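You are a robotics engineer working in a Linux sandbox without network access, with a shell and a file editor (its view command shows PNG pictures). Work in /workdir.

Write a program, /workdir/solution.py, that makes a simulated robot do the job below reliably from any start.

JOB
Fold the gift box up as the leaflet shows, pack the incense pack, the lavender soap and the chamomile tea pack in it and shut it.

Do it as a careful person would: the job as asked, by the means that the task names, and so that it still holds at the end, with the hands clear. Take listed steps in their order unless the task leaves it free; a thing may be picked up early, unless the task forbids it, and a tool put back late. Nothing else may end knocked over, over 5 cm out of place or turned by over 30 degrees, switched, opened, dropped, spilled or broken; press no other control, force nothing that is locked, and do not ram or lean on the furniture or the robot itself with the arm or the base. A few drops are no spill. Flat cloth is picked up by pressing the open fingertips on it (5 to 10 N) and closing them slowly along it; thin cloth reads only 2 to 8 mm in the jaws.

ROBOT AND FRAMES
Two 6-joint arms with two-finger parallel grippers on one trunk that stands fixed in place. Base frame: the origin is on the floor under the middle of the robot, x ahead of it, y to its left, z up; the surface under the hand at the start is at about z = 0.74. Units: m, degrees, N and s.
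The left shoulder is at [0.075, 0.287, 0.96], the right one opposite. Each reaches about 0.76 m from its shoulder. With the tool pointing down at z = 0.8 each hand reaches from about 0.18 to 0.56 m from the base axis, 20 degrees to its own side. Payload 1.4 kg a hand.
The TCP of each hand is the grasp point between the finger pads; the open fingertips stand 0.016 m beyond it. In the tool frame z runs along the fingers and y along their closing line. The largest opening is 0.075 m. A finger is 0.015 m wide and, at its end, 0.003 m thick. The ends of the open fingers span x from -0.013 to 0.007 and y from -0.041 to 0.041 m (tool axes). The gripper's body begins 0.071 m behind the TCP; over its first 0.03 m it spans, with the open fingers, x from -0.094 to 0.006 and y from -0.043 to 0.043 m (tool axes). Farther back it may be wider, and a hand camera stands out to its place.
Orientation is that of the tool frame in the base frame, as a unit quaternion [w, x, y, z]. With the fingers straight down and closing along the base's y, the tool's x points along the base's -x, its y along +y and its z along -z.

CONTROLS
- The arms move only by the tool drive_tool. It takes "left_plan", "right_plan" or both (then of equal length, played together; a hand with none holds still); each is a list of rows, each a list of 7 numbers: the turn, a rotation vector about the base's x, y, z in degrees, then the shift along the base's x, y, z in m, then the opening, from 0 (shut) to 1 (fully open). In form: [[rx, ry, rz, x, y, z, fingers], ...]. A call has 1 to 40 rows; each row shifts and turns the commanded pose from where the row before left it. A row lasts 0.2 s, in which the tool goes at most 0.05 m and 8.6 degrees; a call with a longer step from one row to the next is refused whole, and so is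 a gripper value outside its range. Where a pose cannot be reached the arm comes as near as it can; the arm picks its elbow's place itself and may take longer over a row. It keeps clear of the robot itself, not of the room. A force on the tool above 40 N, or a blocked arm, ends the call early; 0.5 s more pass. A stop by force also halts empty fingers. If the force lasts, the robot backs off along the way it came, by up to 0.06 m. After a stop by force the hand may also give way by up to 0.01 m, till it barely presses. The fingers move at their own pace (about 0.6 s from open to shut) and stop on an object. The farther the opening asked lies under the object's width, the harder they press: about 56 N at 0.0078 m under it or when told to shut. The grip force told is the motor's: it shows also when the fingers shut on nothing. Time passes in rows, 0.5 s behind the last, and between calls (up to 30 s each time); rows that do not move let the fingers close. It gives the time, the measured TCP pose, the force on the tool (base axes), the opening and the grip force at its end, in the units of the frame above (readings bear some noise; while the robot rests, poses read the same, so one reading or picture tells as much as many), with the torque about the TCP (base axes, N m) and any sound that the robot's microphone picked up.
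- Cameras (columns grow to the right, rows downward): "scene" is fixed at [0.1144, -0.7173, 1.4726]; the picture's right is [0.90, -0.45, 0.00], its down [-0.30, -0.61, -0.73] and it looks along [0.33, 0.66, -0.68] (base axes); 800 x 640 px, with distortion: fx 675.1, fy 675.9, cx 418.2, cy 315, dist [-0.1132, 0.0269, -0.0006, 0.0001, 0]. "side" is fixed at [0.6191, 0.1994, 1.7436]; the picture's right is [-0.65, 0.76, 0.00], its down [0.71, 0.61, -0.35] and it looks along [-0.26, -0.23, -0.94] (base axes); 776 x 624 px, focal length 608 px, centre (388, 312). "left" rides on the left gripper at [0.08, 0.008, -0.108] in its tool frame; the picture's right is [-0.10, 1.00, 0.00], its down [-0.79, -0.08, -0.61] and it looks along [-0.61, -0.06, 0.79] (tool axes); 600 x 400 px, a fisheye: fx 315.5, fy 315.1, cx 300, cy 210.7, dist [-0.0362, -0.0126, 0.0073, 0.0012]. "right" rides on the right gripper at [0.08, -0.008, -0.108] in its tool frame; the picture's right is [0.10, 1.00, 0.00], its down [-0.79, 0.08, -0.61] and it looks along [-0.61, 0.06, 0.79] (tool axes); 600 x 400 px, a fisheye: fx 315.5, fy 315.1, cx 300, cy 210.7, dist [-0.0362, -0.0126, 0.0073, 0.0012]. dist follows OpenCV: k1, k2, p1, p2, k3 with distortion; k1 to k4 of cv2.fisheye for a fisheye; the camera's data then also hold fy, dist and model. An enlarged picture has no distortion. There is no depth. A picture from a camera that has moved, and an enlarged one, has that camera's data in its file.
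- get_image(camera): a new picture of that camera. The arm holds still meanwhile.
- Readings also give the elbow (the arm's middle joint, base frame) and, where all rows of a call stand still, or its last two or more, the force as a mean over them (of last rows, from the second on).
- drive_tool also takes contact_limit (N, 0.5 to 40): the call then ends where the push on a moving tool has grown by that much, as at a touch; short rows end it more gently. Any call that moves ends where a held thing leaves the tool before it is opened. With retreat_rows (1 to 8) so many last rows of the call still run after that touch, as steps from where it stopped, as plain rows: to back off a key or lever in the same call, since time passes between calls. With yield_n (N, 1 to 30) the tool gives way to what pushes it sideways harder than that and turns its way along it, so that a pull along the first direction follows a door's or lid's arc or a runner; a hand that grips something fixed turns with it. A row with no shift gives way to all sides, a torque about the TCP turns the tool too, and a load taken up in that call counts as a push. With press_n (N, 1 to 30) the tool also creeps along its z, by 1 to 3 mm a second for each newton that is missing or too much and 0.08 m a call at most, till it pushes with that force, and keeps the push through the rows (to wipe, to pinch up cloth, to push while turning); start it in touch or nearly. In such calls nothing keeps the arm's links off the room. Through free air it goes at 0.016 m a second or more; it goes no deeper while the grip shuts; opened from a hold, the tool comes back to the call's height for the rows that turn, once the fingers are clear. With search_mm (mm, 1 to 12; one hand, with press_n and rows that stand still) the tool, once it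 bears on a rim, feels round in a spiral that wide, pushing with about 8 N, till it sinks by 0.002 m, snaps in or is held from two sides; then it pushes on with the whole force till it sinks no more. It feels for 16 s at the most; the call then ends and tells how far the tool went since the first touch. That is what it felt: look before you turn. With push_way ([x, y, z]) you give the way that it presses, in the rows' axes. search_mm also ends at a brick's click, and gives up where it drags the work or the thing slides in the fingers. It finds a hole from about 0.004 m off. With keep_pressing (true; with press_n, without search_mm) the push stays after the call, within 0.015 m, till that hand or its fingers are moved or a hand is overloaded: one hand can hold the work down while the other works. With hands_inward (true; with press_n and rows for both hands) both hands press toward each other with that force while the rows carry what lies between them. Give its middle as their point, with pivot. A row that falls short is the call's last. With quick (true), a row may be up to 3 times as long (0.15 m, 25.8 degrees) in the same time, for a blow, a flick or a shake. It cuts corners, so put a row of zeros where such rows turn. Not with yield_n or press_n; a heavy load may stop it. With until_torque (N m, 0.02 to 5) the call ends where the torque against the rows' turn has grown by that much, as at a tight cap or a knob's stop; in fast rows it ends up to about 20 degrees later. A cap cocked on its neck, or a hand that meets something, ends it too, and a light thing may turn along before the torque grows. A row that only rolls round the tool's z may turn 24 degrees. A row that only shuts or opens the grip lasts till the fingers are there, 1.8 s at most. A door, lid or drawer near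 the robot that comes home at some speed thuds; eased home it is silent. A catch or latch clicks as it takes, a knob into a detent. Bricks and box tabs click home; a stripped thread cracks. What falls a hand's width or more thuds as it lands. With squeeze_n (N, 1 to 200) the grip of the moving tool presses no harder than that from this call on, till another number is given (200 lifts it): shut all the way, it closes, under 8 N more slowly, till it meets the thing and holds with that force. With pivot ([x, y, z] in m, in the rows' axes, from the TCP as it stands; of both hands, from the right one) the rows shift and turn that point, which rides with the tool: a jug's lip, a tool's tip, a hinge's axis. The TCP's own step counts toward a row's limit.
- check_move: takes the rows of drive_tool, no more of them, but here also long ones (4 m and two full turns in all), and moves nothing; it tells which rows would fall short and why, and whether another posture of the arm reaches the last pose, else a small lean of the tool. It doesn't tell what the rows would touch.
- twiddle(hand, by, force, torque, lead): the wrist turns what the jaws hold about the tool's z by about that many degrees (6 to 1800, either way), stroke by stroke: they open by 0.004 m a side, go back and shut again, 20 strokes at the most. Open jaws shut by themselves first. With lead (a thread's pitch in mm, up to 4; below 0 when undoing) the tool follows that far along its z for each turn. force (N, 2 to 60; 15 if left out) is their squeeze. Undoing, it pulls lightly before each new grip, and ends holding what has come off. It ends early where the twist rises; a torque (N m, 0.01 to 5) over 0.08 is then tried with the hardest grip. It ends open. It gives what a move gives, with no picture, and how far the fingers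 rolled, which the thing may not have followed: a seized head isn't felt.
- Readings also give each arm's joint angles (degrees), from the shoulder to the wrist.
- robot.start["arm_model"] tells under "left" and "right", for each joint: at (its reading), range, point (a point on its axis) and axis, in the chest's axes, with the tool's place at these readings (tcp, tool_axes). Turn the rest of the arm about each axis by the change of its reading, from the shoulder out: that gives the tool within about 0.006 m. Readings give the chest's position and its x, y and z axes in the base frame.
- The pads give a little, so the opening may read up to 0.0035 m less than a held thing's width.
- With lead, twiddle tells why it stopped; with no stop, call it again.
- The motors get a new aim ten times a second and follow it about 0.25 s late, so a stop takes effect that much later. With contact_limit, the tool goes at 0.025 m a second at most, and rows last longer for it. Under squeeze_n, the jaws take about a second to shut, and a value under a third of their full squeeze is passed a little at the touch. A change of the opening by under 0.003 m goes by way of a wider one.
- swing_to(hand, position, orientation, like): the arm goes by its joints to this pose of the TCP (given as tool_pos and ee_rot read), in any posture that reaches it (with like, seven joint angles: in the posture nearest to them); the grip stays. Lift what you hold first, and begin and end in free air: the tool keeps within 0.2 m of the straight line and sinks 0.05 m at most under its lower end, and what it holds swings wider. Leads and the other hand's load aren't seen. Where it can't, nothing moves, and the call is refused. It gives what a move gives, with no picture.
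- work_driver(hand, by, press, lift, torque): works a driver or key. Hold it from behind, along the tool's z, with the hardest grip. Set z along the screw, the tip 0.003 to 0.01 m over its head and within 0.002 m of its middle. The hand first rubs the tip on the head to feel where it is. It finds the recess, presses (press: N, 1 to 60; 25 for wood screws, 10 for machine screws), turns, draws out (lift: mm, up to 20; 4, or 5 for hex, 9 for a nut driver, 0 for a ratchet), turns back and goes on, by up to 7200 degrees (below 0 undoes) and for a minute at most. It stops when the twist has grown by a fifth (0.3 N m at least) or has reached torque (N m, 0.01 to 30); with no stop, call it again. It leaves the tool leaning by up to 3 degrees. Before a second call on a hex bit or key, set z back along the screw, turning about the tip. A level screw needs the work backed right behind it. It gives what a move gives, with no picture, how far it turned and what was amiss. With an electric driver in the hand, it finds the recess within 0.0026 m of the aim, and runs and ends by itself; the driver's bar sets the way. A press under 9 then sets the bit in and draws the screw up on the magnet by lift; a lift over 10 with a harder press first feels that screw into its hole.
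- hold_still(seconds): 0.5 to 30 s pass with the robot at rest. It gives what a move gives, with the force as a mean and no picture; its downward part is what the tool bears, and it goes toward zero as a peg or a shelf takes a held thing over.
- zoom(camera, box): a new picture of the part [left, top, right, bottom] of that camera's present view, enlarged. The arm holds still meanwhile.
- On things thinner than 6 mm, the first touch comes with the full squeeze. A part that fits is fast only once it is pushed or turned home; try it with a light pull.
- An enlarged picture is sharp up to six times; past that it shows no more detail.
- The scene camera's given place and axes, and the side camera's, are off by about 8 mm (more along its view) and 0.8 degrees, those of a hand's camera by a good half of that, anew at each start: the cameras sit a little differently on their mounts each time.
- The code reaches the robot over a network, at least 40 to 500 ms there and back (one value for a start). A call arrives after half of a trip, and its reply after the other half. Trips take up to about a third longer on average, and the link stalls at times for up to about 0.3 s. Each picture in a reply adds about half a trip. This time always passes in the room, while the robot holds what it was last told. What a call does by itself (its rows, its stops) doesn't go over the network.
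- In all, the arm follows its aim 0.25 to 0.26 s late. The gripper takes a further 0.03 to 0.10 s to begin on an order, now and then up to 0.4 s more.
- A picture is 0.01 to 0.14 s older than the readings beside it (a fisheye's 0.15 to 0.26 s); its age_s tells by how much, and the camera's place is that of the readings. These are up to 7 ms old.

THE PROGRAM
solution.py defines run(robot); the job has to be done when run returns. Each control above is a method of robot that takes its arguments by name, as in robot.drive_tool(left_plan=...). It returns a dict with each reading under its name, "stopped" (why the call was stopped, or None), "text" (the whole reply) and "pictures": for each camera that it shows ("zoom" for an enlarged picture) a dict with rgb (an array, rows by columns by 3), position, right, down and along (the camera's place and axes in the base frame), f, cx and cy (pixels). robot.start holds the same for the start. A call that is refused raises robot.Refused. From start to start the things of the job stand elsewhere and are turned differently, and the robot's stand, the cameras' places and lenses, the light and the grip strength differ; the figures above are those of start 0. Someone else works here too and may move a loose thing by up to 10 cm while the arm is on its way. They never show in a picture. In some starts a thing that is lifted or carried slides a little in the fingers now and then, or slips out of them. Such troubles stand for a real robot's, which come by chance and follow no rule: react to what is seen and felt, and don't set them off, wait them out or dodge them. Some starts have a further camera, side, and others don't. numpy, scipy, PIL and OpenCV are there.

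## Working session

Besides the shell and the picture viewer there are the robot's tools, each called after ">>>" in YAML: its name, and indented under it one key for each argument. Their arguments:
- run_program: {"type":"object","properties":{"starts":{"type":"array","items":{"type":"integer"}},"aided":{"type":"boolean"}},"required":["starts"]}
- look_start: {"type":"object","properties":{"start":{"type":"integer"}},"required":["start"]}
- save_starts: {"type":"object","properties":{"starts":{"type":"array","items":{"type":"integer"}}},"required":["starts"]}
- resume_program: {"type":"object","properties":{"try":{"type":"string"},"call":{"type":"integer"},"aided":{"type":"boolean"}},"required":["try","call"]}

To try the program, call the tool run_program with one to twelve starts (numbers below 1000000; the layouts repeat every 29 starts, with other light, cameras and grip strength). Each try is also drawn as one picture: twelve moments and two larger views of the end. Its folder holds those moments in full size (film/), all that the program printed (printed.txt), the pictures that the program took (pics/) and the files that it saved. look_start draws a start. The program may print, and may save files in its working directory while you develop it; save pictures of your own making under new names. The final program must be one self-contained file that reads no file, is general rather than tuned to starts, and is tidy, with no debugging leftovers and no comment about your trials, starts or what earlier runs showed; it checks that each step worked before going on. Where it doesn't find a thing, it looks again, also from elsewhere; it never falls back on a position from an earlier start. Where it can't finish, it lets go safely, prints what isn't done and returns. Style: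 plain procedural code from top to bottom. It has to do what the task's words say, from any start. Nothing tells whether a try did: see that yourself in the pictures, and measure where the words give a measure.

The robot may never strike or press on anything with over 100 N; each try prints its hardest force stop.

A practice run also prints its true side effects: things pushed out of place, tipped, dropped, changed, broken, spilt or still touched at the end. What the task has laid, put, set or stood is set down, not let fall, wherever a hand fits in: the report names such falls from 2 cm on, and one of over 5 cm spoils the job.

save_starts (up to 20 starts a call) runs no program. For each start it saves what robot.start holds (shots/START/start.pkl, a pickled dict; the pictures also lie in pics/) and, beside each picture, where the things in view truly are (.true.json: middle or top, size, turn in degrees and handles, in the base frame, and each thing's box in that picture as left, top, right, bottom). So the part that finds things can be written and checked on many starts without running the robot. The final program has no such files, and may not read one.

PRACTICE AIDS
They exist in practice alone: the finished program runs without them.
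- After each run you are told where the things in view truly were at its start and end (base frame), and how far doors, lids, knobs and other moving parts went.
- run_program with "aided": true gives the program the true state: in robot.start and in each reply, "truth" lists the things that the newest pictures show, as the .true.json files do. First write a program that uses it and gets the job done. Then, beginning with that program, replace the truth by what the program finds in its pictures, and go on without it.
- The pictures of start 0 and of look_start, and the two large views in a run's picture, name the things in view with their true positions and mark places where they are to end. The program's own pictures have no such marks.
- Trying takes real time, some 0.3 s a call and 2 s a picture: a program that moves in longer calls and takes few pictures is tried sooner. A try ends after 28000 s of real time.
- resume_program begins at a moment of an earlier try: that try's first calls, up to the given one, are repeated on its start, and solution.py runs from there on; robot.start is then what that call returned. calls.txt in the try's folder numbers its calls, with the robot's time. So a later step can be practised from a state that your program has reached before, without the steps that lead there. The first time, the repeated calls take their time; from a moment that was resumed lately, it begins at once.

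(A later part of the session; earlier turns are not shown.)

>>> run_program:
  starts: [28,21,20]
  aided: true

```text
start 28: the program ran to its end; ended at 414 s after 247 calls; force stops 0; side effects: none; picture: runs/079_start28/film.png
truly, at the start (base frame, m): gift box middle [0.346, -0.13, 0.741], turned 3.0 degrees; incense pack middle [0.525, -0.192, 0.75], turned -111.0 degrees; gift box inside top [0.345, -0.128, 0.743], turned 3.0 degrees; lavender soap middle [0.474, 0.297, 0.75], turned -164.0 degrees; chamomile tea pack middle [0.348, 0.265, 0.75], turned 75.0 degrees; gift box lid flap middle [0.33, 0.172, 0.741], turned to 0.0 degrees (shut 90.0, open 0.0); gift box lid middle [0.335, 0.076, 0.741], turned to 0.0 degrees (shut 90.0, open 0.0); gift box left side middle [0.23, -0.136, 0.741], turned to 0.0 degrees (shut 90.0, open 0.0); gift box left lid wing middle [0.229, 0.074, 0.741], turned to 0.0 degrees (shut 90.0, open 0.0); gift box back wall middle [0.34, -0.024, 0.741], turned to -0.0 degrees (shut 90.0, open 0.0); gift box front wall middle [0.351, -0.235, 0.741], turned to -0.0 degrees (shut 90.0, open 0.0); gift box right lid wing middle [0.44, 0.085, 0.741], turned to 0.0 degrees (shut 90.0, open 0.0); gift box left back ear middle [0.225, -0.031, 0.741], turned to 0.0 degrees (shut 90.0, open 0.0); gift box left front ear middle [0.236, -0.243, 0.741], turned to -0.0 degrees (shut 90.0, open 0.0); gift box wall top middle [0.352, -0.263, 0.741], turned to -0.0 degrees (shut 90.0, open 0.0); gift box right side middle [0.461, -0.124, 0.741], turned to 0.0 degrees (shut 90.0, open 0.0)
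truly, at the end (base frame, m): gift box middle [0.399, -0.078, 0.742], turned 15.0 degrees; incense pack middle [0.611, -0.34, 0.75], turned 173.0 degrees; gift box inside top [0.399, -0.077, 0.743], turned 15.0 degrees; lavender soap middle [0.488, 0.331, 0.75], turned -170.0 degrees; chamomile tea pack middle [0.335, 0.354, 0.75], turned 18.0 degrees; gift box left front ear middle [0.333, -0.208, 0.765], turned to -10.9 degrees (shut 90.0, open 0.0); gift box lid flap middle [0.319, 0.213, 0.742], turned to 0.0 degrees (shut 90.0, open 0.0); gift box inner wall middle [0.442, -0.233, 0.742], turned to 0.1 degrees (shut 90.0, open 0.0); gift box wall top middle [0.434, -0.207, 0.742], turned to -0.2 degrees (shut 90.0, open 0.0); gift box front wall middle [0.427, -0.18, 0.742], turned to -0.1 degrees (shut 90.0, open 0.0); gift box left side middle [0.31, -0.103, 0.766], turned to 87.2 degrees (shut 90.0, open 0.0); gift box lid middle [0.344, 0.12, 0.742], turned to -0.0 degrees (shut 90.0, open 0.0); gift box left lid wing middle [0.242, 0.095, 0.742], turned to 0.3 degrees (shut 90.0, open 0.0); gift box right lid wing middle [0.445, 0.151, 0.742], turned to 1.3 degrees (shut 90.0, open 0.0); gift box right front ear middle [0.527, -0.152, 0.765], turned to -23.9 degrees (shut 90.0, open 0.0); gift box left back ear middle [0.277, -0.003, 0.765], turned to -11.1 degrees (shut 90.0, open 0.0)
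truly, parts that move: gift box lid flap turns from 90 (shut) to 0 (open) degrees: 0 at the start, 0 to 0.1 on the way, 0 at the end; gift box lid turns from 90 (shut) to 0 (open) degrees: 0 at the start, -0.1 to 0.9 on the way, -0 at the end; gift box left side turns from 90 (shut) to 0 (open) degrees: 0 at the start, 0 to 146.5 on the way, 87.2 at the end; gift box left lid wing turns from 90 (shut) to 0 (open) degrees: 0 at the start, 0 to 0.3 on the way, 0.3 at the end; gift box back wall turns from 90 (shut) to 0 (open) degrees: -0 at the start, -0.2 to 4.3 on the way, 0.1 at the end; gift box front wall turns from 90 (shut) to 0 (open) degrees: -0 at the start, -2.1 to 0.4 on the way, -0.1 at the end; gift box right lid wing turns from 90 (shut) to 0 (open) degrees: 0 at the start, 0 to 1.3 on the way, 1.3 at the end; gift box left back ear turns from 90 (shut) to 0 (open) degrees: 0 at the start, -24.7 to 1.3 on the way, -11.1 at the end
Not done: fold the ears in; fold and lock the front wall; raise the back wall; fold the near wing; fold the far wing; fold the flap; set the box down for packing; pack the incense pack; pack the lavender soap; pack the chamomile tea pack; shut the lid

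start 21: the program ran to its end; ended at 120 s after 93 calls; force stops 0; side effects: none; picture: runs/079_start21/film.png
truly, at the start (base frame, m): gift box middle [0.376, -0.166, 0.741], turned 5.0 degrees; incense pack middle [0.49, -0.442, 0.75], turned -140.0 degrees; gift box inside top [0.375, -0.165, 0.743], turned 5.0 degrees; lavender soap middle [0.218, 0.161, 0.75], turned -43.0 degrees; chamomile tea pack middle [0.486, 0.199, 0.75], turned -113.0 degrees; gift box left lid wing middle [0.251, 0.032, 0.741], turned to 0.0 degrees (shut 90.0, open 0.0); gift box lid middle [0.357, 0.039, 0.741], turned to 0.0 degrees (shut 90.0, open 0.0); gift box left back ear middle [0.251, -0.072, 0.741], turned to 0.0 degrees (shut 90.0, open 0.0); gift box lid flap middle [0.348, 0.135, 0.741], turned to 0.0 degrees (shut 90.0, open 0.0); gift box left front ear middle [0.27, -0.284, 0.741], turned to -0.0 degrees (shut 90.0, open 0.0); gift box back wall middle [0.366, -0.061, 0.741], turned to -0.0 degrees (shut 90.0, open 0.0); gift box left side middle [0.26, -0.177, 0.741], turned to 0.0 degrees (shut 90.0, open 0.0); gift box front wall middle [0.385, -0.272, 0.741], turned to -0.0 degrees (shut 90.0, open 0.0); gift box wall top middle [0.388, -0.299, 0.741], turned to -0.0 degrees (shut 90.0, open 0.0); gift box inner wall middle [0.39, -0.326, 0.741], turned to 0.0 degrees (shut 90.0, open 0.0); gift box right lid wing middle [0.461, 0.052, 0.741], turned to 0.0 degrees (shut 90.0, open 0.0)
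truly, at the end (base frame, m): gift box middle [0.376, -0.166, 0.741], turned 5.0 degrees; incense pack middle [0.49, -0.442, 0.75], turned -140.0 degrees; gift box inside top [0.375, -0.165, 0.743], turned 5.0 degrees; lavender soap middle [0.216, 0.154, 0.75], turned -32.0 degrees; chamomile tea pack middle [0.486, 0.199, 0.75], turned -113.0 degrees; gift box left front ear middle [0.27, -0.284, 0.741], turned to -0.0 degrees (shut 90.0, open 0.0); gift box left side middle [0.26, -0.177, 0.741], turned to 0.0 degrees (shut 90.0, open 0.0); gift box front wall middle [0.385, -0.272, 0.741], turned to -0.0 degrees (shut 90.0, open 0.0); gift box wall top middle [0.388, -0.299, 0.741], turned to -0.0 degrees (shut 90.0, open 0.0); gift box inner wall middle [0.39, -0.326, 0.741], turned to 0.0 degrees (shut 90.0, open 0.0); gift box left back ear middle [0.251, -0.072, 0.741], turned to 0.0 degrees (shut 90.0, open 0.0); gift box back wall middle [0.366, -0.061, 0.741], turned to -0.0 degrees (shut 90.0, open 0.0); gift box right front ear middle [0.5, -0.263, 0.741], turned to -0.0 degrees (shut 90.0, open 0.0); gift box right side middle [0.491, -0.156, 0.741], turned to 0.0 degrees (shut 90.0, open 0.0); gift box right back ear middle [0.481, -0.051, 0.741], turned to 0.0 degrees (shut 90.0, open 0.0); gift box left lid wing middle [0.251, 0.032, 0.741], turned to 0.0 degrees (shut 90.0, open 0.0)
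truly, parts that move: gift box left lid wing turns from 90 (shut) to 0 (open) degrees: 0 at the start, 0 to 0 on the way, 0 at the end; gift box lid turns from 90 (shut) to 0 (open) degrees: 0 at the start, 0 to 0 on the way, 0 at the end; gift box left back ear turns from 90 (shut) to 0 (open) degrees: 0 at the start, 0 to 0 on the way, 0 at the end; gift box lid flap turns from 90 (shut) to 0 (open) degrees: 0 at the start, 0 to 0 on the way, 0 at the end; gift box left front ear turns from 90 (shut) to 0 (open) degrees: -0 at the start, -0 to -0 on the way, -0 at the end; gift box back wall turns from 90 (shut) to 0 (open) degrees: -0 at the start, -0 to -0 on the way, -0 at the end; gift box left side turns from 90 (shut) to 0 (open) degrees: 0 at the start, 0 to 0 on the way, 0 at the end; gift box front wall turns from 90 (shut) to 0 (open) degrees: -0 at the start, -0 to -0 on the way, -0 at the end
clear the lavender soap out of the way: the arm cannot follow its path
clear the lavender soap out of the way: the arm cannot follow its path
clear the lavender soap out of the way: enough
clear the lavender soap out of the way: enough
clear the lavender soap out of the way: enough
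clear the lavender soap out of the way: enough
Not done: clear the lavender soap out of the way; clear the chamomile tea pack out of the way; fold the far side up; fold the near side up; fold the ears in; fold and lock the front wall; raise the back wall; fold the near wing; fold the far wing; fold the flap; set the box down for packing; pack the incense pack; pack the lavender soap; pack the chamomile tea pack; shut the lid
let go: the arm cannot follow its path
let go: the arm cannot follow its path
let go: enough
let go: enough
let go: enough
let go: enough

start 20: the program ran to its end; ended at 446 s after 236 calls; force stops 0; side effects: none; picture: runs/079_start20/film.png
truly, at the start (base frame, m): gift box middle [0.321, -0.186, 0.741], turned 9.0 degrees; incense pack middle [0.595, -0.372, 0.75], turned -150.0 degrees; gift box inside top [0.32, -0.184, 0.743], turned 9.0 degrees; lavender soap middle [0.536, 0.105, 0.75], turned -120.0 degrees; chamomile tea pack middle [0.446, 0.317, 0.75], turned 65.0 degrees; gift box left side middle [0.206, -0.205, 0.741], turned to 0.0 degrees (shut 90.0, open 0.0); gift box back wall middle [0.303, -0.081, 0.741], turned to -0.0 degrees (shut 90.0, open 0.0); gift box left back ear middle [0.189, -0.101, 0.741], turned to 0.0 degrees (shut 90.0, open 0.0); gift box front wall middle [0.338, -0.29, 0.741], turned to -0.0 degrees (shut 90.0, open 0.0); gift box left front ear middle [0.224, -0.311, 0.741], turned to -0.0 degrees (shut 90.0, open 0.0); gift box right side middle [0.435, -0.167, 0.741], turned to 0.0 degrees (shut 90.0, open 0.0); gift box wall top middle [0.342, -0.317, 0.741], turned to -0.0 degrees (shut 90.0, open 0.0); gift box right back ear middle [0.417, -0.063, 0.741],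 turned to 0.0 degrees (shut 90.0, open 0.0); gift box inner wall middle [0.347, -0.344, 0.741], turned to 0.0 degrees (shut 90.0, open 0.0); gift box lid middle [0.287, 0.018, 0.741], turned to 0.0 degrees (shut 90.0, open 0.0); gift box right front ear middle [0.452, -0.273, 0.741], turned to -0.0 degrees (shut 90.0, open 0.0)
truly, at the end (base frame, m): gift box middle [0.383, -0.084, 0.742], turned 12.0 degrees; incense pack middle [0.595, -0.372, 0.75], turned -150.0 degrees; gift box inside top [0.383, -0.083, 0.743], turned 12.0 degrees; lavender soap middle [0.576, 0.308, 0.75], turned -177.0 degrees; chamomile tea pack middle [0.46, 0.365, 0.75], turned 12.0 degrees; gift box left front ear middle [0.311, -0.21, 0.765], turned to -9.6 degrees (shut 90.0, open 0.0); gift box lid flap middle [0.318, 0.211, 0.741], turned to 0.0 degrees (shut 90.0, open 0.0); gift box inner wall middle [0.417, -0.241, 0.742], turned to 0.2 degrees (shut 90.0, open 0.0); gift box wall top middle [0.412, -0.214, 0.742], turned to -0.4 degrees (shut 90.0, open 0.0); gift box front wall middle [0.406, -0.188, 0.742], turned to 0.2 degrees (shut 90.0, open 0.0); gift box left side middle [0.292, -0.104, 0.766], turned to 86.8 degrees (shut 90.0, open 0.0); gift box lid middle [0.339, 0.117, 0.741], turned to 0.0 degrees (shut 90.0, open 0.0); gift box left lid wing middle [0.235, 0.098, 0.742], turned to 0.2 degrees (shut 90.0, open 0.0); gift box right lid wing middle [0.441, 0.143, 0.742], turned to 0.9 degrees (shut 90.0, open 0.0); gift box right front ear middle [0.507, -0.164, 0.765], turned to -26.0 degrees (shut 90.0, open 0.0); gift box right side middle [0.473, -0.065, 0.766], turned to 89.7 degrees (shut 90.0, open 0.0)
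truly, parts that move: gift box left side turns from 90 (shut) to 0 (open) degrees: 0 at the start, 0 to 145.7 on the way, 86.8 at the end; gift box back wall turns from 90 (shut) to 0 (open) degrees: -0 at the start, -0.6 to 2.2 on the way, -0 at the end; gift box left back ear turns from 90 (shut) to 0 (open) degrees: 0 at the start, -22.5 to 0.7 on the way, -9.8 at the end; gift box front wall turns from 90 (shut) to 0 (open) degrees: -0 at the start, -0.4 to 0.7 on the way, 0.2 at the end; gift box left front ear turns from 90 (shut) to 0 (open) degrees: -0 at the start, -22.1 to 0.6 on the way, -9.6 at the end; gift box right side turns from 90 (shut) to 0 (open) degrees: 0 at the start, 0 to 153.7 on the way, 89.7 at the end; gift box wall top turns from 90 (shut) to 0 (open) degrees: -0 at the start, -0.4 to 0.1 on the way, -0.4 at the end; gift box right back ear turns from 90 (shut) to 0 (open) degrees: 0 at the start, -50.6 to 0 on the way, -26.5 at the end
Not done: fold the ears in; fold and lock the front wall; raise the back wall; fold the near wing; fold the far wing; fold the flap; set the box down for packing; pack the incense pack; pack the lavender soap; pack the chamomile tea pack; shut the lid
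```

```bash
cd /workdir; cut -c1-170 runs/079_start28/log.txt | grep -v "^[0-9]*   s\|item#\|contrast" | tail -75
```

```text
0 == find the blank 0
14 find_box [983, 984, 677, 683] est 350,-134,-3 true 346,-130,3
24 look#4 l n79 b0.00 d 20,38,-3 t 1,-1,-5 lag -1,-1,2 est 350,-134,-3 true 346,-130,3
31 look#6 l n153 b0.00 d 15,-18,-5 t 7,4,-3 lag 1,1,2 est 345,-171,1 true 346,-130,3
35 look#7 l n187 b0.00 d -12,-9,0 t -1,2,0 lag -1,0,-2 est 335,-154,4 true 346,-130,3
35 bias left [ 8.2  2.8 -4.2] [np.float64(-8.1), np.float64(-8.5)] -8.6
37 look#8 l n188 b0.00 d 0,0,0 t 0,0,0 lag -1,0,-1 est 345,-144,4 true 346,-130,3
46 look#9 r n162 b0.00 d -23,-16,3 t -1,-1,-2 lag 2,-2,2 est 324,-144,0 true 346,-130,3
53 look#11 r n165 b0.00 d 0,1,-2 t 0,0,0 lag -2,-1,-3 est 344,-128,2 true 346,-130,3
57 look#12 r n184 b0.01 d -3,2,1 t 0,0,0 lag 2,-1,0 est 344,-129,2 true 346,-130,3
57 bias right [-0.7 -1.   1.3] [np.float64(0.8), np.float64(1.6)] -1.6
58 look#13 r n186 b0.01 d 0,0,0 t 0,0,0 lag 1,-1,0 est 348,-131,2 true 346,-130,3
76 == clear the incense pack out of the way 0
92   further r w75.2 tip 179,-72,11 e 1,0,4 F 0,1,0 | 
92 lowered r w75.2 tip 179,-72,11 e 1,0,4 F 0,1,0 | 
97 jaws r w31.6 tip 179,-73,9 e 1,-1,2 F 0,0,-1 | 
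106 lowered r w30.4 tip 254,-224,11 e 0,2,5 F -1,0,0 | 
107 jaws r w40.6 tip 254,-225,11 e 0,1,5 F 0,0,0 | 
115 == clear the lavender soap out of the way 0
128 lowered l w74.8 tip 161,430,6 e 2,1,2 F 0,0,1 | 
131 jaws l w46.6 tip 160,429,5 e 1,0,1 F 1,0,1 | 
139   further l w46.6 tip 177,461,6 e 1,0,2 F -1,0,0 | 
139 lowered l w46.6 tip 177,461,6 e 1,0,2 F -1,0,0 | 
140 jaws l w56.5 tip 177,461,6 e 2,0,2 F -1,0,2 | 
148 == clear the chamomile tea pack out of the way 0
161 lowered l w75.1 tip 33,401,7 e 2,0,2 F 0,0,1 | 
164 jaws l w49.1 tip 32,401,5 e 1,0,1 F 1,-1,0 | 
174   further l w49.2 tip 28,501,8 e 2,1,5 F 0,0,6 | 
174 lowered l w49.2 tip 28,501,8 e 2,1,5 F 0,0,6 | 
176 jaws l w58.5 tip 28,501,7 e 3,1,4 F -1,-1,3 | 
182 == fold the far side up 0
188 look#27 l n192 b0.00 d 6,18,-2 t -1,1,4 lag -1,0,3 est 344,-131,3 true 346,-130,3
193 look#28 r n190 b0.00 d -26,-19,0 t 0,0,-4 lag 0,0,3 est 326,-148,0 true 346,-130,3
193 drag [15.  57.2] 15 [('r', '-104,-165,0', 90, '-3,0,-9')]
208 look#29 l n176 b0.00 d -38,27,0 t 0,0,6 lag 0,-1,-2 est 341,-91,15 true 383,-94,12
215 look#30 r n200 b0.00 d 1,-3,0 t 0,0,0 lag 0,-1,-1 est 364,-115,9 true 383,-94,12
215 drag [-18.7  27. ] 6 [('l', '93,303,0', -180, '3,0,-9'), ('r', '0,-199,0', 90, '0,-3,-9')]
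231 look#31 l n173 b0.00 d 6,2,0 t 0,0,-2 lag 3,1,1 est 341,-91,15 true 361,-73,20
240 look#32 r n75 b0.01 d -5,-8,0 t 0,0,0 lag -1,1,2 est 341,-94,17 true 361,-73,20
245 look#33 r n71 b0.01 d 0,-2,0 t 0,0,0 lag 0,0,1 est 361,-74,20 true 361,-73,20
251 down r w43.0 tip 120,-153,1 e 1,-1,7 F -1,0,4 | 
257 look#34 r n71 b0.01 d 0,0,0 t 0,0,0 lag -1,-2,0 est 361,-74,20 true 361,-73,20
262 down r w42.9 tip 115,-139,0 e 1,0,9 F -1,0,3 | 
262 height -0.1
264 jaws r w33.1 tip 115,-139,0 e 1,0,9 F 2,0,4 | 
272 look#35 l n100 b0.03 d 0,5,-2 t -1,0,4 lag -1,-1,0 side--0(0) side+52(53) est 361,-74,20 true 366,-68,20
279 jaws l w2.3 tip 97,43,22 e -10,1,4 F 1,0,2 | side+61 ear+-6
280 jaws r w40.7 tip 114,-140,19 e 8,-1,10 F -1,-1,2 | front-2 ear+-0
285 look#36 l n64 b0.00 d 13,0,-1 t 0,0,-1 lag -9,1,3 side+68(62) est 371,-70,20 true 366,-70,21
307 dwell l w1.9 tip 78,29,27 e 5,-13,23 F 1,1,7 | front-0 side+153 ear+-47 rear+-47
314 jaws l w40.1 tip 94,41,24 e 1,-1,2 F 0,0,1 | side+88 ear+-24 rear+-24
317 look#37 l n86 b0.01 d -4,12,-4 t 1,-2,0 lag -1,2,-8 side--0(0) side+86(88) est 385,-92,-4 true 396,-87,0
317 == fold the near side up 0
325 look#38 r n81 b0.01 d -18,-8,0 t 1,0,-4 lag 1,1,1 est 388,-105,-4 true 396,-87,0
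330 look#39 r n71 b0.01 d 0,0,0 t 0,0,0 lag -1,1,-2 est 396,-86,0 true 396,-87,0
335 down r w43.1 tip -119,-154,0 e -1,-1,3 F -3,-2,6 | 
341 look#40 r n72 b0.01 d 0,0,0 t 0,0,0 lag 0,0,1 est 396,-86,0 true 396,-87,0
346 down r w43.2 tip -114,-140,1 e 1,-1,2 F 0,0,3 | 
346 height 0.55
348 jaws r w32.7 tip -116,-140,0 e -1,0,2 F -1,-1,3 | 
356 look#41 l n63 b0.03 d 19,19,-2 t 2,1,6 lag 2,-1,3 side+86(88) side-46(51) est 396,-86,0 true 395,-86,0
359 STOP stopped in row 4 (right hand): the held thing left the tool; the commanded 
362 jaws l w1.9 tip -106,37,30 e 9,-6,11 F 2,0,2 | side-70
363 jaws r w40.6 tip -117,-150,27 e -2,-1,1 F 0,-1,0 | 
369 look#42 l n43 b0.05 d -2,1,-1 t 1,1,3 lag 9,-6,11 side-75(70) est 378,-86,0 true 393,-90,0
392 dwell l w2.2 tip -65,34,15 e 3,-8,6 F 0,-1,5 | side-146 back4 rear--25 ear--24 rear+-23
398 jaws l w39.8 tip -96,42,26 e -3,0,-2 F -1,0,0 | side-87 back0 rear--11 ear--11
401 look#43 l n53 b0.03 d 5,3,-2 t -2,0,-1 lag -4,2,-6 side+86(88) side-84(87) est 381,-105,11 true 399,-78,15
401 == let go 0
414 END 247 calls {'flap': 0, 'lid': 0, 'side-': 87, 'wing-': 0, 'back': 0, 'front': 0, 'wing+': 1, 'rear-': -11, 'ear-': -11, 'top': 0, 'side+': 88, 'inner': 0, 'ear+': 
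```

```bash
cd /workdir; cut -c1-220 runs/079_start21/log.txt | tail -90
```

```text
0 == find the blank 0
13 find_box [1045, 1044, 696, 697] est 354,-180,4 true 376,-166,5
23 look#4 l n193 b0.00 d -15,-14,-2 t 0,-2,1 lag 0,1,2 est 354,-180,4 true 376,-166,5
26 contrast 20.6 [-3.2 -5.5]
26 contrast 32.7 [-7.2 -5. ]
29 look#6 l n180 b0.00 d -4,1,1 t 0,0,0 lag 0,1,1 est 367,-165,4 true 376,-166,5
32 look#7 l n202 b0.00 d 4,1,1 t 0,0,0 lag -1,-1,-3 est 371,-166,4 true 376,-166,5
32 bias left [ 0.2 -1.8  1.5] [np.float64(-0.8), np.float64(0.6)] 0.9
34 look#8 l n201 b0.00 d 0,0,0 t 0,0,0 lag 0,-1,-2 est 368,-167,4 true 376,-166,5
42 look#9 r n164 b0.00 d 5,13,-1 t 1,-4,2 lag 0,-1,0 est 375,-166,5 true 376,-166,5
45 contrast 26.5 [-4.   1.5]
45 contrast 18.8 [-11.2   0. ]
48 look#11 r n166 b0.00 d -2,-4,3 t 0,0,0 lag 1,-1,0 est 373,-180,3 true 376,-166,5
52 look#12 r n182 b0.01 d -6,-8,0 t -2,0,0 lag 1,1,2 est 375,-176,3 true 376,-166,5
52 bias right [ 1.5 -4.5  2.1] [np.float64(1.6), np.float64(1.8)] 8.6
53 look#13 r n182 b0.01 d 0,0,0 t 0,0,0 lag 0,1,1 est 381,-168,3 true 376,-166,5
70 item#17 survey incense q0.67 at 490,-451,750,41 inbox 90,-294,10 err 0,-9,0,1
70 item#17 survey lavende q0.58 at 216,157,750,-42 inbox -127,337,10 err -2,-4,0,1
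70 item#17 survey chamomi q0.73 at 487,194,750,67 inbox 146,349,10 err 1,-5,0,0
70 == clear the incense pack out of the way 0
70 == clear the lavender soap out of the way 0
78 item#18 near lavende q0.23 at 226,135,749,-44 inbox -120,313,9 err 8,-26,-1,-1
81 item#19 near lavende q0.29 at 227,137,749,138 inbox -118,316,9 err 9,-24,-1,1
85 lowered r w74.3 tip -118,316,10 e 1,-2,2 F -3,-2,0 | 
88 jaws r w46.5 tip -117,317,9 e 1,-1,0 F 0,0,1 | 
88 STOP stopped in row 8 (right hand): the held thing left the tool; the commanded 
90 >> right(row 17: the arm would meet the robot's body; short by 0.014 m and 4.0 degrees)
94 >> right(row 1: the arm would meet the robot's body; short by 0.022 m and 7.0 degrees)
95 >> right(row 1: the arm would meet the robot's body; short by 0.023 m and 7.0 degrees)
95 !! the arm cannot follow its path
95 == clear the lavender soap out of the way 1
97 >> right(row 1: the arm would meet the robot's body; short by 0.012 m and 0.0 degrees)
98 >> right(row 1: the arm would meet the robot's body; short by 0.029 m and 0.0 degrees)
99 >> right(row 1: the arm would meet the robot's body; short by 0.03 m and 0.0 degrees)
100 >> right(row 1: the arm would meet the robot's body; short by 0.03 m and 0.0 degrees)
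100 >> right(row 1: the arm would meet the robot's body; short by 0.025 m and 1.0 degrees)
101 >> right(row 1: the arm would meet the robot's body; short by 0.022 m and 6.0 degrees)
102 >> right(row 1: the arm would meet the robot's body; short by 0.022 m and 6.0 degrees)
103 >> right(row 1: the arm would meet the robot's body; short by 0.021 m and 6.0 degrees)
104 !! the arm cannot follow its path
104 == clear the lavender soap out of the way 2
104 !! enough
104 == clear the lavender soap out of the way 3
104 !! enough
104 == clear the lavender soap out of the way 4
104 !! enough
104 == clear the lavender soap out of the way 5
104 !! enough
104 == let go 0
105 >> right(row 1: the arm would meet the robot's body; short by 0.015 m and 0.0 degrees)
106 >> right(row 1: the arm would meet the robot's body; short by 0.03 m and 0.0 degrees)
107 >> right(row 1: the arm would meet the robot's body; short by 0.019 m and 0.0 degrees)
108 >> right(row 1: the arm would meet the robot's body; short by 0.019 m and 0.0 degrees)
108 >> right(row 1: the arm would meet the robot's body; short by 0.03 m and 1.0 degrees)
109 >> right(row 1: the arm would meet the robot's body; short by 0.023 m and 6.0 degrees)
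110 >> right(row 1: the arm would meet the robot's body; short by 0.022 m and 6.0 degrees)
111 >> right(row 1: the arm would meet the robot's body; short by 0.022 m and 6.0 degrees)
112 !! the arm cannot follow its path
112 == let go 1
113 >> right(row 1: the arm would meet the robot's body; short by 0.012 m and 0.0 degrees)
114 >> right(row 1: the arm would meet the robot's body; short by 0.029 m and 0.0 degrees)
115 >> right(row 1: the arm would meet the robot's body; short by 0.03 m and 0.0 degrees)
116 >> right(row 1: the arm would meet the robot's body; short by 0.02 m and 0.0 degrees)
116 >> right(row 1: the arm would meet the robot's body; short by 0.029 m and 1.0 degrees)
117 >> right(row 1: the arm would meet the robot's body; short by 0.022 m and 6.0 degrees)
118 >> right(row 1: the arm would meet the robot's body; short by 0.023 m and 6.0 degrees)
119 >> right(row 1: the arm would meet the robot's body; short by 0.022 m and 6.0 degrees)
120 !! the arm cannot follow its path
120 == let go 2
120 !! enough
120 == let go 3
120 !! enough
120 == let go 4
120 !! enough
120 == let go 5
120 !! enough
120 END 93 calls {'wing-': 0, 'lid': 0, 'rear-': 0, 'flap': 0, 'ear-': 0, 'back': 0, 'side-': 0, 'front': 0, 'top': 0, 'inner': 0, 'wing+': 0, 'ear+': 0, 'side+': 0, 'rear+': 0}
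```

View /workdir/runs/079_start21/film.png

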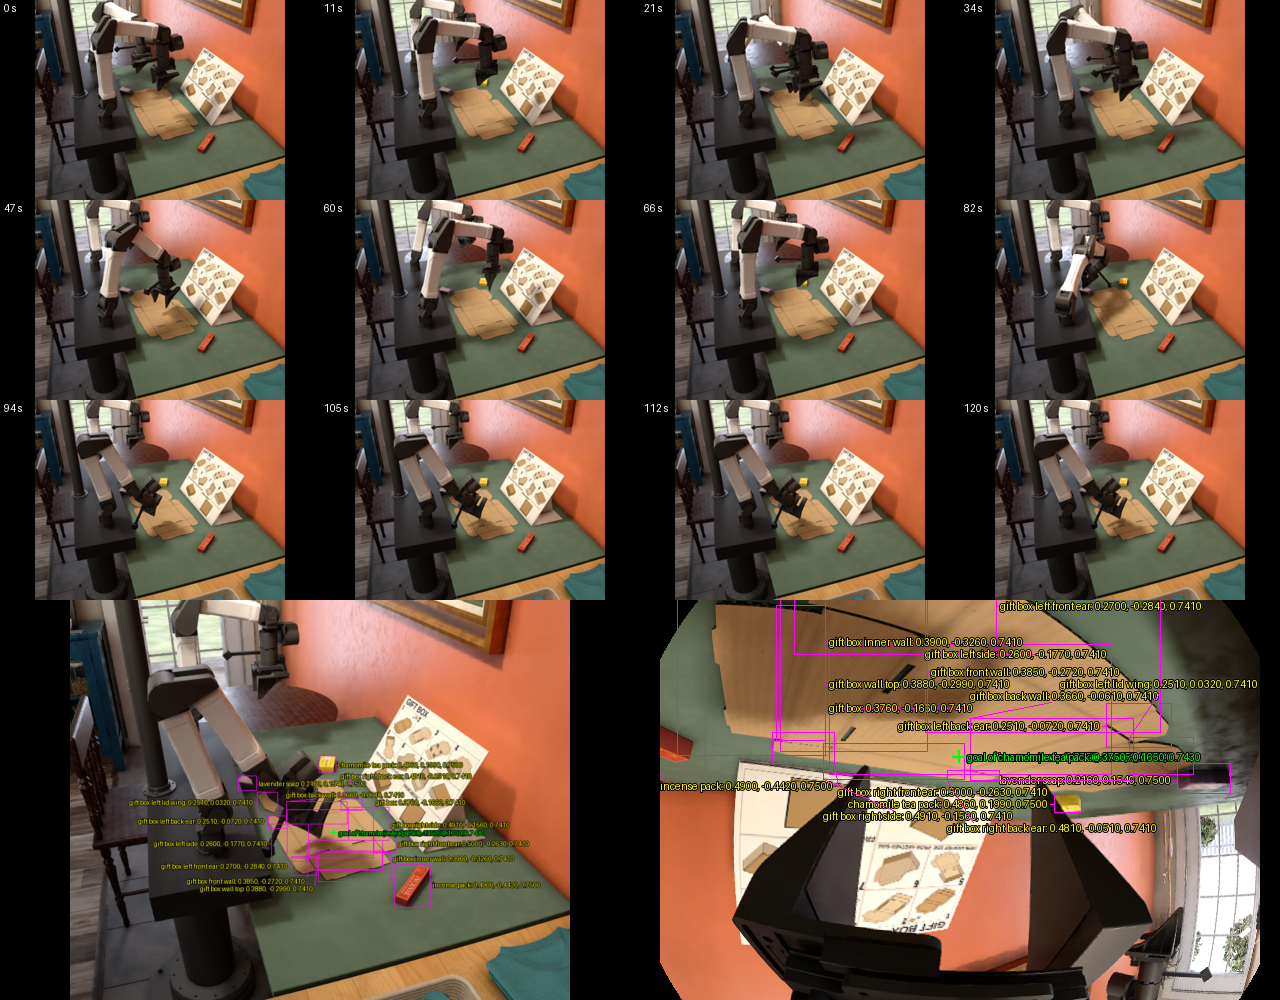

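```bash
cd /workdir; cat fin/1_model.py; cat tools/dry2.py
```

```text
"""Folds the gift box up from its flat blank, packs the three things in it and shuts it.

Lengths are in mm, angles in degrees. The box frame has its origin on the table under the middle of the box's floor,
X across the box and away from the robot, Y toward the lid and Z up. The steps are written for a lid that lies to the
robot's left; where it lies to the right, all readings, pictures and orders are mirrored.
"""
import re
from collections import namedtuple
from contextlib import suppress
from itertools import product
from types import SimpleNamespace

import cv2
import numpy as np
from scipy.ndimage import maximum_filter1d
from scipy.optimize import least_squares, minimize
from scipy.spatial.transform import Rotation

TABLE = 740.0
CARD = 2.8
X, Y, Z = np.eye(3)
SIDE = {'left': 1, 'right': -1}
ITEMS = {'incense pack': (130, 30, 20), 'lavender soap': (75, 46, 20), 'chamomile tea pack': (80, 50, 21)}

Pose = namedtuple('Pose', 'p R grip')

link = SimpleNamespace()
arms = {hand: SimpleNamespace() for hand in SIDE}
box = SimpleNamespace()
items = {}


class Mishap(Exception):
    """A step did not go as planned."""


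def check(condition, complaint):
    if not condition:
        raise Mishap(complaint)


# ---------------------------------------------------------------- geometry

def turn(vector):
    """Rotation matrix of a rotation vector in degrees."""
    return cv2.Rodrigues(np.radians(np.array(vector, float)))[0]


def turn_of(R):
    return np.degrees(Rotation.from_matrix(R).as_rotvec())


def norm(v):
    return np.linalg.norm(v, axis=-1)


def unit(v):
    return v / (norm(v)[..., None] + 1e-9)


def heading(v):
    return np.degrees(np.arctan2(v[1], v[0]))


def both_halves(half):
    """An outline that is symmetric in X, from its half at X > 0."""
    return half + [(-x, y) for x, y in half[::-1]]


def blank_panels():
    """name: (parent, a point on the crease, the axis about which it folds up, its outline in the flat blank).
    The names that end in + lie at X > 0, those in - at X < 0."""
    panels = {
        'floor': (None, (0, 0), Z, both_halves([(91.6, -81.5), (91.6, 81.5)])),
        'front': ('floor', (0, -81.5), -X, both_halves([(93, -131), (93, -81.5)])),
        'top': ('front', (0, -129.6), -X, both_halves([(89, -136.5), (89, -129.6)])),
        'inner': ('top', (0, -136.5), -X, both_halves([(86.3, -183.3), (89, -136.5)])),
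        'back': ('floor', (0, 81.5), X, both_halves([(91.4, 81.5), (91.4, 130.8)])),
        'lid': ('back', (0, 129.6), X, both_halves([(88.2, 129.6), (88.2, 284)])),
        'flap': ('lid', (0, 282.5), X, both_halves([(82.5, 282.5), (71, 324)])),
    }
    for s in (1, -1):
        side = named('side', s)
        for name, parent, point, axis, outline in (
                ('side', 'floor', (91.6, 0), -s * Y, [(91.6, -79), (139.8, -79), (139.8, 79), (91.6, 79)]),
                ('ear', side, (0, -78.3), -X, [(95, -78.3), (95, -138.7), (128.2, -138.7), (138, -118), (138, -78.3)]),
                ('rear', side, (0, 78.3), X, [(95, 78.3), (138, 78.3), (138, 114.5), (128.1, 134.4), (95, 134.4)]),
                ('tab', 'inner', (0, 0), Z, [(33, -183.3), (33, -186.3), (68, -186.3), (68, -183.3)]),
                ('wing', 'lid', (87.2, 0), -s * Y, [(87.2, 136.5), (96, 138.4), (103.6, 143.2), (116.6, 159.4),
                                                    (127.5, 180.5), (127.5, 262), (87.2, 277)])):
            panels[named(name, s)] = (parent, (s * point[0], point[1]), axis, [(s * x, y) for x, y in outline][::s])
    return panels


def named(kind, s):
    return kind + ('+' if s > 0 else '-')


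PANELS = blank_panels()


def panel_frames(angles):
    """For each panel (R, t), which carry a point of the flat blank to its place in the box frame."""
    frames = {None: (np.eye(3), CARD / 2 * Z)}
    for name, (parent, point, axis, _) in PANELS.items():
        R, t = frames[parent]
        fold, point = turn(axis * angles.get(name, 0)), np.array([*point, 0.0])
        frames[name] = (R @ fold, t + R @ (point - fold @ point))
    return frames


def stacked_frames(angles):
    frames = panel_frames(angles)
    return np.array([frames[name][0] for name in PANELS]), np.array([frames[name][1] for name in PANELS])


def points_round(outline, spacing):
    """Points along a closed outline, with its corners."""
    corners = np.array(outline, float)
    return np.vstack([np.linspace(a, b, int(norm(b - a) / spacing) + 1, endpoint=False)
                      for a, b in zip(corners, np.roll(corners, -1, 0))])


def cuboid(size, centre, yaw):
    rim = points_round(both_halves([(size[0] / 2, -size[1] / 2), (size[0] / 2, size[1] / 2)]), 45)
    return np.vstack([np.c_[rim, np.full(len(rim), z)] for z in (-size[2] / 2, size[2] / 2)]) @ turn(yaw * Z).T + centre


def shoulder(hand):
    return np.array([60.0, 300 * SIDE[hand], 960])


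def joint_margin(hand, pose):
    """How far (degrees) the arm's tightest joint stays from its limit at this pose (base frame); below 0 out of reach."""
    wrist = pose.p - pose.R @ [44, 0, 166.3] - shoulder(hand)
    swing = turn(heading(wrist) * Z)
    along = swing.T @ pose.R[:, 2]
    pitch, lean = np.degrees([np.arctan2(-along[0], -along[2]), np.arcsin(along[1])])
    reach = swing.T @ wrist - 20 * X + turn(pitch * Y) @ (74 * Z)
    upper, fore = 264, np.hypot(245, 60)
    cosine = (reach @ reach - upper ** 2 - fore ** 2) / (2 * upper * fore)
    if cosine > 1:
        return upper + fore - norm(reach) - 12
    bend = np.arccos(max(cosine, -1))
    lift = np.degrees(np.arctan2(reach[0], reach[2]) - np.arctan2(fore * np.sin(bend), upper + fore * np.cos(bend)))
    elbow = np.degrees(bend - np.arctan2(245, 60))
    roll = heading((swing @ turn(pitch * Y) @ turn(lean * X)).T @ -pose.R[:, 0])
    return min(88 - abs(lift), 85 - abs(elbow), 88 - abs(pitch - lift - elbow + 90), 88 - abs(lean), 118 - abs(roll),
               np.degrees(bend) - 12)


def hand_balls(pose):
    """The hand's bulk as balls round the camera, the motor, the fingers and their sliders: their centres and radii."""
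    fingers = [(x, s * (y + pose.grip / 2), z, 14) for s in (1, -1) for x, y, z in ((-12, -5, -5), (-84, 10, -58), (-7, 10, -62))]
    balls = np.array([(82, 0, -120, 30), (-44, 0, -100, 45), *fingers])
    return pose.p + balls[:, :3] @ pose.R.T, balls[:, 3]


def at_ease(hand, pose, above=45):
    """Whether the arm reaches this pose (base frame) and so much room above it, clear of the robot's own stand."""
    centres, radii = hand_balls(pose)
    return (centres[:, 0] - radii).min() > 177 and min(joint_margin(hand, shifted(pose, up * Z)) for up in (0, above)) > 6
# dry run of fin/ : python3 tools/dry2.py START [skip]   (skip = leave out the folding steps)
import sys,pickle,json,glob,inspect
sys.path.insert(0,'/workdir/tools')
import col
from col import np,Rot,aik,placed,dist,PLATE,SG
s=int(sys.argv[1]); d=pickle.load(open(f'/workdir/shots/{s}/start.pkl','rb')); SKIP='skip' in sys.argv; ATT='retry' in sys.argv
T={}
for f in glob.glob(f'/workdir/shots/{s}/pics/*.true.json')+glob.glob(f'/workdir/shots/{s+29}/pics/*.true.json'):
    for t in json.load(open(f))['things']: T.setdefault(t['name'],t)
ns={}; exec(''.join(l for f in sorted(glob.glob('/workdir/fin/[1-6]*.py')) for l in open(f) if not l.rstrip().endswith('#D')),ns)
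link,box,arms,items,NS=ns['link'],ns['box'],ns['arms'],ns['items'],ns['SimpleNamespace']
def where(): return '/'.join(f'{f.function}:{f.lineno-OFF.get(f.function,0)}' if i<0 else f.function for i,f in enumerate(inspect.stack()[::-1]) if f.filename=='<string>' and f.function not in('run','carry_out','drive','call','move','go','<module>'))
OFF={}; import os; OFS=eval(os.environ.get('OFS','None')); WORST={}
def stack(): return {f.function:f.frame.f_locals for f in inspect.stack(0)}
TRUE={n:[np.array(T[n]['centre'])*1000,T[n]['yaw']] for n in ns['ITEMS'] if n in T}
import os
for n,v in eval(os.environ.get('MOVE','{}')).items(): TRUE[[k for k in TRUE if k.startswith(n)][0]]=[np.array([*v[:2],750.]),v[2]]
def boxparts():
    out=[]
    for n,(R,t) in ns['panel_frames'](box.angles).items():
        if n and n!='floor':
            P=np.array([(*p,z) for p in ns['PANELS'][n][3] for z in(-1.4,1.4)])
            out.append((col.Part(((P@R.T+t)@box.axes.T+box.origin)*[1,link.mirror,1]/1000,n),np.zeros(3),np.eye(3)))
    return out
class Fake:
    class Refused(Exception): pass
    start=d; n=0; rows=0
    def __init__(s):
        s.P={h:[np.array(d[h+'_tool_pos']),Rot.from_quat(np.array(d[h+'_ee_rot'])[[1,2,3,0]]).as_matrix(),1.] for h in SG}; s.w={h:75 for h in SG}
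    def reply(s):
        r=dict(d); r['text']='time_s'; r['stopped']=None
        for h,(p,R,g) in s.P.items():
            r[h+'_tool_pos']=list(p); r[h+'_ee_rot']=list(Rot.from_matrix(R).as_quat()[[3,0,1,2]]); r[h+'_grip_width']=s.w[h]/1000
        return r
    def drive_tool(s,**kw):
        s.n+=1; n=len(kw.get('left_plan',kw.get('right_plan'))); wa=(1,);wp=(1,);wj=(999,);wt=(1,); wb=(1,); s.rows+=n+3; S=stack()
        for i in range(n):
            A={}
            for h in SG:
                P=s.P[h]
                if h+'_plan' in kw:
                    r=kw[h+'_plan'][i]; assert np.linalg.norm(r[:3])<=8.6 and np.linalg.norm(r[3:6])<=.05 and 0<=r[6]<=1,r
                    P[0]=P[0]+r[3:6]; P[1]=Rot.from_rotvec(np.radians(r[:3])).as_matrix()@P[1]
                    if r[6]>0: s.w[h]=r[6]*75
                    elif P[2]>0: s.w[h]=0 if 'jaws' not in S else 32 if 'pinch_ear' in S else ns['ITEMS'][S['pick_up']['name']][1] if 'pick_up' in S else 8.7 if S.keys()&{'roll_front_wall','stroke_inner_wall','seat_tabs','grip_wall','shut_lid'} else 2
                    P[2]=r[6]
                p=P[0].copy(); low=min((p+P[1]@[x,y*s.w[h]/75,.016])[2] for x in(.0065,-.0055) for y in(.0375,-.0375)); p[2]+=max(0,.74-low)
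                q,m=aik(h,p,P[1]); wj=min(wj,(round(m),h,i,q.round().astype(int).tolist())); A[h]=placed(h,q,s.w[h]/1000,2)
                wp=min(wp,dist(A[h],PLATE)+(h,i))
                wt=min(wt,min(((a.V@R.T+p)[:,2].min()-.74,a.name,h,i) for a,p,R in A[h] if a.name[0]!='f' or a.name[-1] in'23'))
            wa=min(wa,dist(A['left'],A['right'])+(i,))
            if S.keys()&{'pack','travel','let_go','survey'} and hasattr(box,'angles') and len(box.angles)>3:
                if i==0: BP=boxparts()
                for h in SG:
                    if h+'_plan' in kw:
                        L=list(A[h])
                        if 'pack' in S and s.P[h][2]==0 and S.keys()&{'carry_in','put_aside'}:
                            g=S['pack']['grasp']; it=items[S['pack']['name']]; M=ns['reflection']()
                            Q=(ns['cuboid'](ns['ITEMS'][S['pack']['name']],it.centre,it.yaw)-g.p)@g.R*[1,link.mirror,1]/1000
                            L.append((col.Part(Q,'item'),s.P[h][0],s.P[h][1]))
                        wb=min(wb,dist(L,BP)+(h,i))
        msg=''
        if wj[0]<3: msg+=f' joints {wj}'
        if wa[0]<.015: msg+=f' arms {wa[0]*1000:.0f} {wa[1:]}'
        if wp[0]<.015: msg+=f' plate {wp[0]*1000:.0f} {wp[1:]}'
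        if wt[0]<.005: msg+=f' table {wt[0]*1000:.0f} {wt[1:]}'
        if wb[0]<(.004 if 'put_down' in S else .015): msg+=f' box {wb[0]*1000:.0f} {wb[1:]}'
        if OFS:
            k=S['carry_out']['title'] if 'carry_out' in S else ''; w=WORST.setdefault(k,[(999,),(999,),(999,)]); wh=where().replace('/ask','')
            w[:]=min(w[0],(wj[0],wj[1][0],wh[-22:])),min(w[1],(round(wp[0]*1000),wh[-22:])),min(w[2],(round(wa[0]*1000),))
        elif msg: print(' ',s.n,f'/{n}',where(),msg)
        return s.reply()
    def __getattr__(s,k):
        def f(**kw):
            s.n+=1; return s.reply()
        return f
def check(c,msg):
    if not c and (stack().keys()&{'shoving_way','parking_place'} or 'well' in msg or 'no way' in msg or 'reach' in msg or 'slide' in msg): print('  CHECK',where(),msg); raise ns['Mishap'](msg)
def mir(n):
    c,y=TRUE[n]; return NS(centre=c*[1,link.mirror,1],yaw=y*link.mirror,quality=1)
def find_box(views,yaws,*a):
    if 'find_blank' in stack():
        b=T['gift box']; ns['place_box'](b['centre'][0]*1000,b['centre'][1]*1000*link.mirror,b['yaw'] if link.mirror>0 else 180-b['yaw'])
def look(hand,free=None,*a,**k):
    S=stack()
    for n in free or {}: box.angles.setdefault(n,0)
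    if 'look_at_front' in S: box.angles.setdefault('front',0)
_pd=ns['put_down']
def put_down(hand,pose):
    S=stack(); name=(S.get('put_aside') or S['carry_in'])['name']; _pd(hand,pose); p=ns['to_base'](pose); c=ns['tip_of'](p); c[2]=750
    TRUE[name]=[c*[1,link.mirror,1],ns['heading'](np.cross(p.R[:,1],[0,0,-1]))*link.mirror]; OFS or print('  put',name[:7],hand,c.round(),round(TRUE[name][1]))
_sh=ns['shove']
def shove(name):
    _sh(name); h=min(SG,key=lambda h:np.linalg.norm(items[name].centre-ns['shoulder'](h))); a,b=ns['shoving_way'](name,h); w=ns['unit'](b.p-a.p)*60; print('  shove',name[:7],a.p.round(),a.R[:,2].round(2),w.round()); TRUE[name][0]=TRUE[name][0]+w*[1,link.mirror,1]; items[name]=mir(name)
ns['shove']=shove
_wi=ns['way_in']
def way_in(hand,name,grasp):
    import time; t=time.time(); w=_wi(hand,name,grasp); OFS or print('  way',name[:4],hand,grasp.p[:2].round(),'tilt',round(np.degrees(np.arccos(-grasp.R[2,2]))),w and (len(w),' '.join(str(round(ns['tip_of'](p)[2])) for p in w[::2]),int(max(p.p[0] for p in w[len(w)//2:])),round(ns['heading'](w[-1].R[:,0]))),round(time.time()-t,1)); return w
ns['way_in']=way_in
ns.update(check=check,find_box=find_box,look=look,picture=lambda h:NS(colours={k:np.ones((2,2),np.float32) for k in ns['COLOURS']},hidden=np.zeros((2,2))),pixels=lambda v,P:np.zeros((len(P),2)),
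  spot_item=lambda v,n,give=0:mir(n),calibrate_mount=lambda v,m,w:m,put_down=put_down)
_co=ns['carry_out']
def carry_out(title,step,*a):
    if SKIP and step.__name__ not in('find_blank','park','pack','fold_side','set_box_down') or SKIP and a==(-1,): return True
    if SKIP and step.__name__=='fold_side': ns['drag_box'](341,-91,15,0,'left'); ns['let_go'](); box.angles={**{k+s:88 for k in('side','ear','rear','wing') for s in'+-'},**ns['ROLLED'],'back':23,'lid':16,'flap':73}; ns['place_box'](*ns['PACKING_PLACE']); return True
    if SKIP and step.__name__=='set_box_down': return True
    link.attempt=0
    if os.environ.get('UNTIL','#') in title: sys.exit()
    try:
        if ATT and step.__name__!='find_blank': link.attempt=1; ns['start_afresh'](step)
        step(*a)
    except ns['Mishap'] as e: print('  FAILED',title,e)
    return True
ns['carry_out']=carry_out
if OFS:
    _pb=ns['place_box']; ns['place_box']=lambda x,y,yaw:_pb(x+OFS[0],y+OFS[1],yaw+OFS[2]); ns['drag_box']=lambda x,y,yaw,near,judge=0:ns['place_box'](x,y,yaw)
    ns['park']=lambda n:0; ns['at_packing_place']=lambda n:True
    import atexit; atexit.register(lambda:[print(f'{k[:22]:23}',*v) for k,v in WORST.items() if k[:4]!='find' and (v[0][0]<6 or v[1][0]<18 or v[2][0]<15 or os.environ.get('ONLY','#') in k) and os.environ.get('ONLY','') in k])
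exec(os.environ.get('PRE',''),ns)
f=Fake(); print('start',s); ns['run'](f); print('  calls',f.n,'rows',f.rows)
```

>>> save_starts:
  starts: [20,21,22,23,24,25,26,27,28,49,50]

```text
shots/20: start.pkl, pics/000_scene.true.json, pics/000_right.true.json, pics/000_left.true.json, pics/000_side.true.json
shots/21: start.pkl, pics/000_scene.true.json, pics/000_right.true.json, pics/000_left.true.json, pics/000_side.true.json
shots/22: start.pkl, pics/000_scene.true.json, pics/000_right.true.json, pics/000_left.true.json, pics/000_side.true.json
shots/23: start.pkl, pics/000_scene.true.json, pics/000_right.true.json, pics/000_left.true.json, pics/000_side.true.json
shots/24: start.pkl, pics/000_scene.true.json, pics/000_right.true.json, pics/000_left.true.json, pics/000_side.true.json
shots/25: start.pkl, pics/000_scene.true.json, pics/000_right.true.json, pics/000_left.true.json, pics/000_side.true.json
shots/26: start.pkl, pics/000_scene.true.json, pics/000_right.true.json, pics/000_left.true.json, pics/000_side.true.json
shots/27: start.pkl, pics/000_scene.true.json, pics/000_right.true.json, pics/000_left.true.json, pics/000_side.true.json
shots/28: start.pkl, pics/000_scene.true.json, pics/000_right.true.json, pics/000_left.true.json, pics/000_side.true.json
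shots/49: start.pkl, pics/000_scene.true.json, pics/000_right.true.json, pics/000_left.true.json, pics/000_side.true.json
shots/50: start.pkl, pics/000_scene.true.json, pics/000_right.true.json, pics/000_left.true.json, pics/000_side.true.json
```

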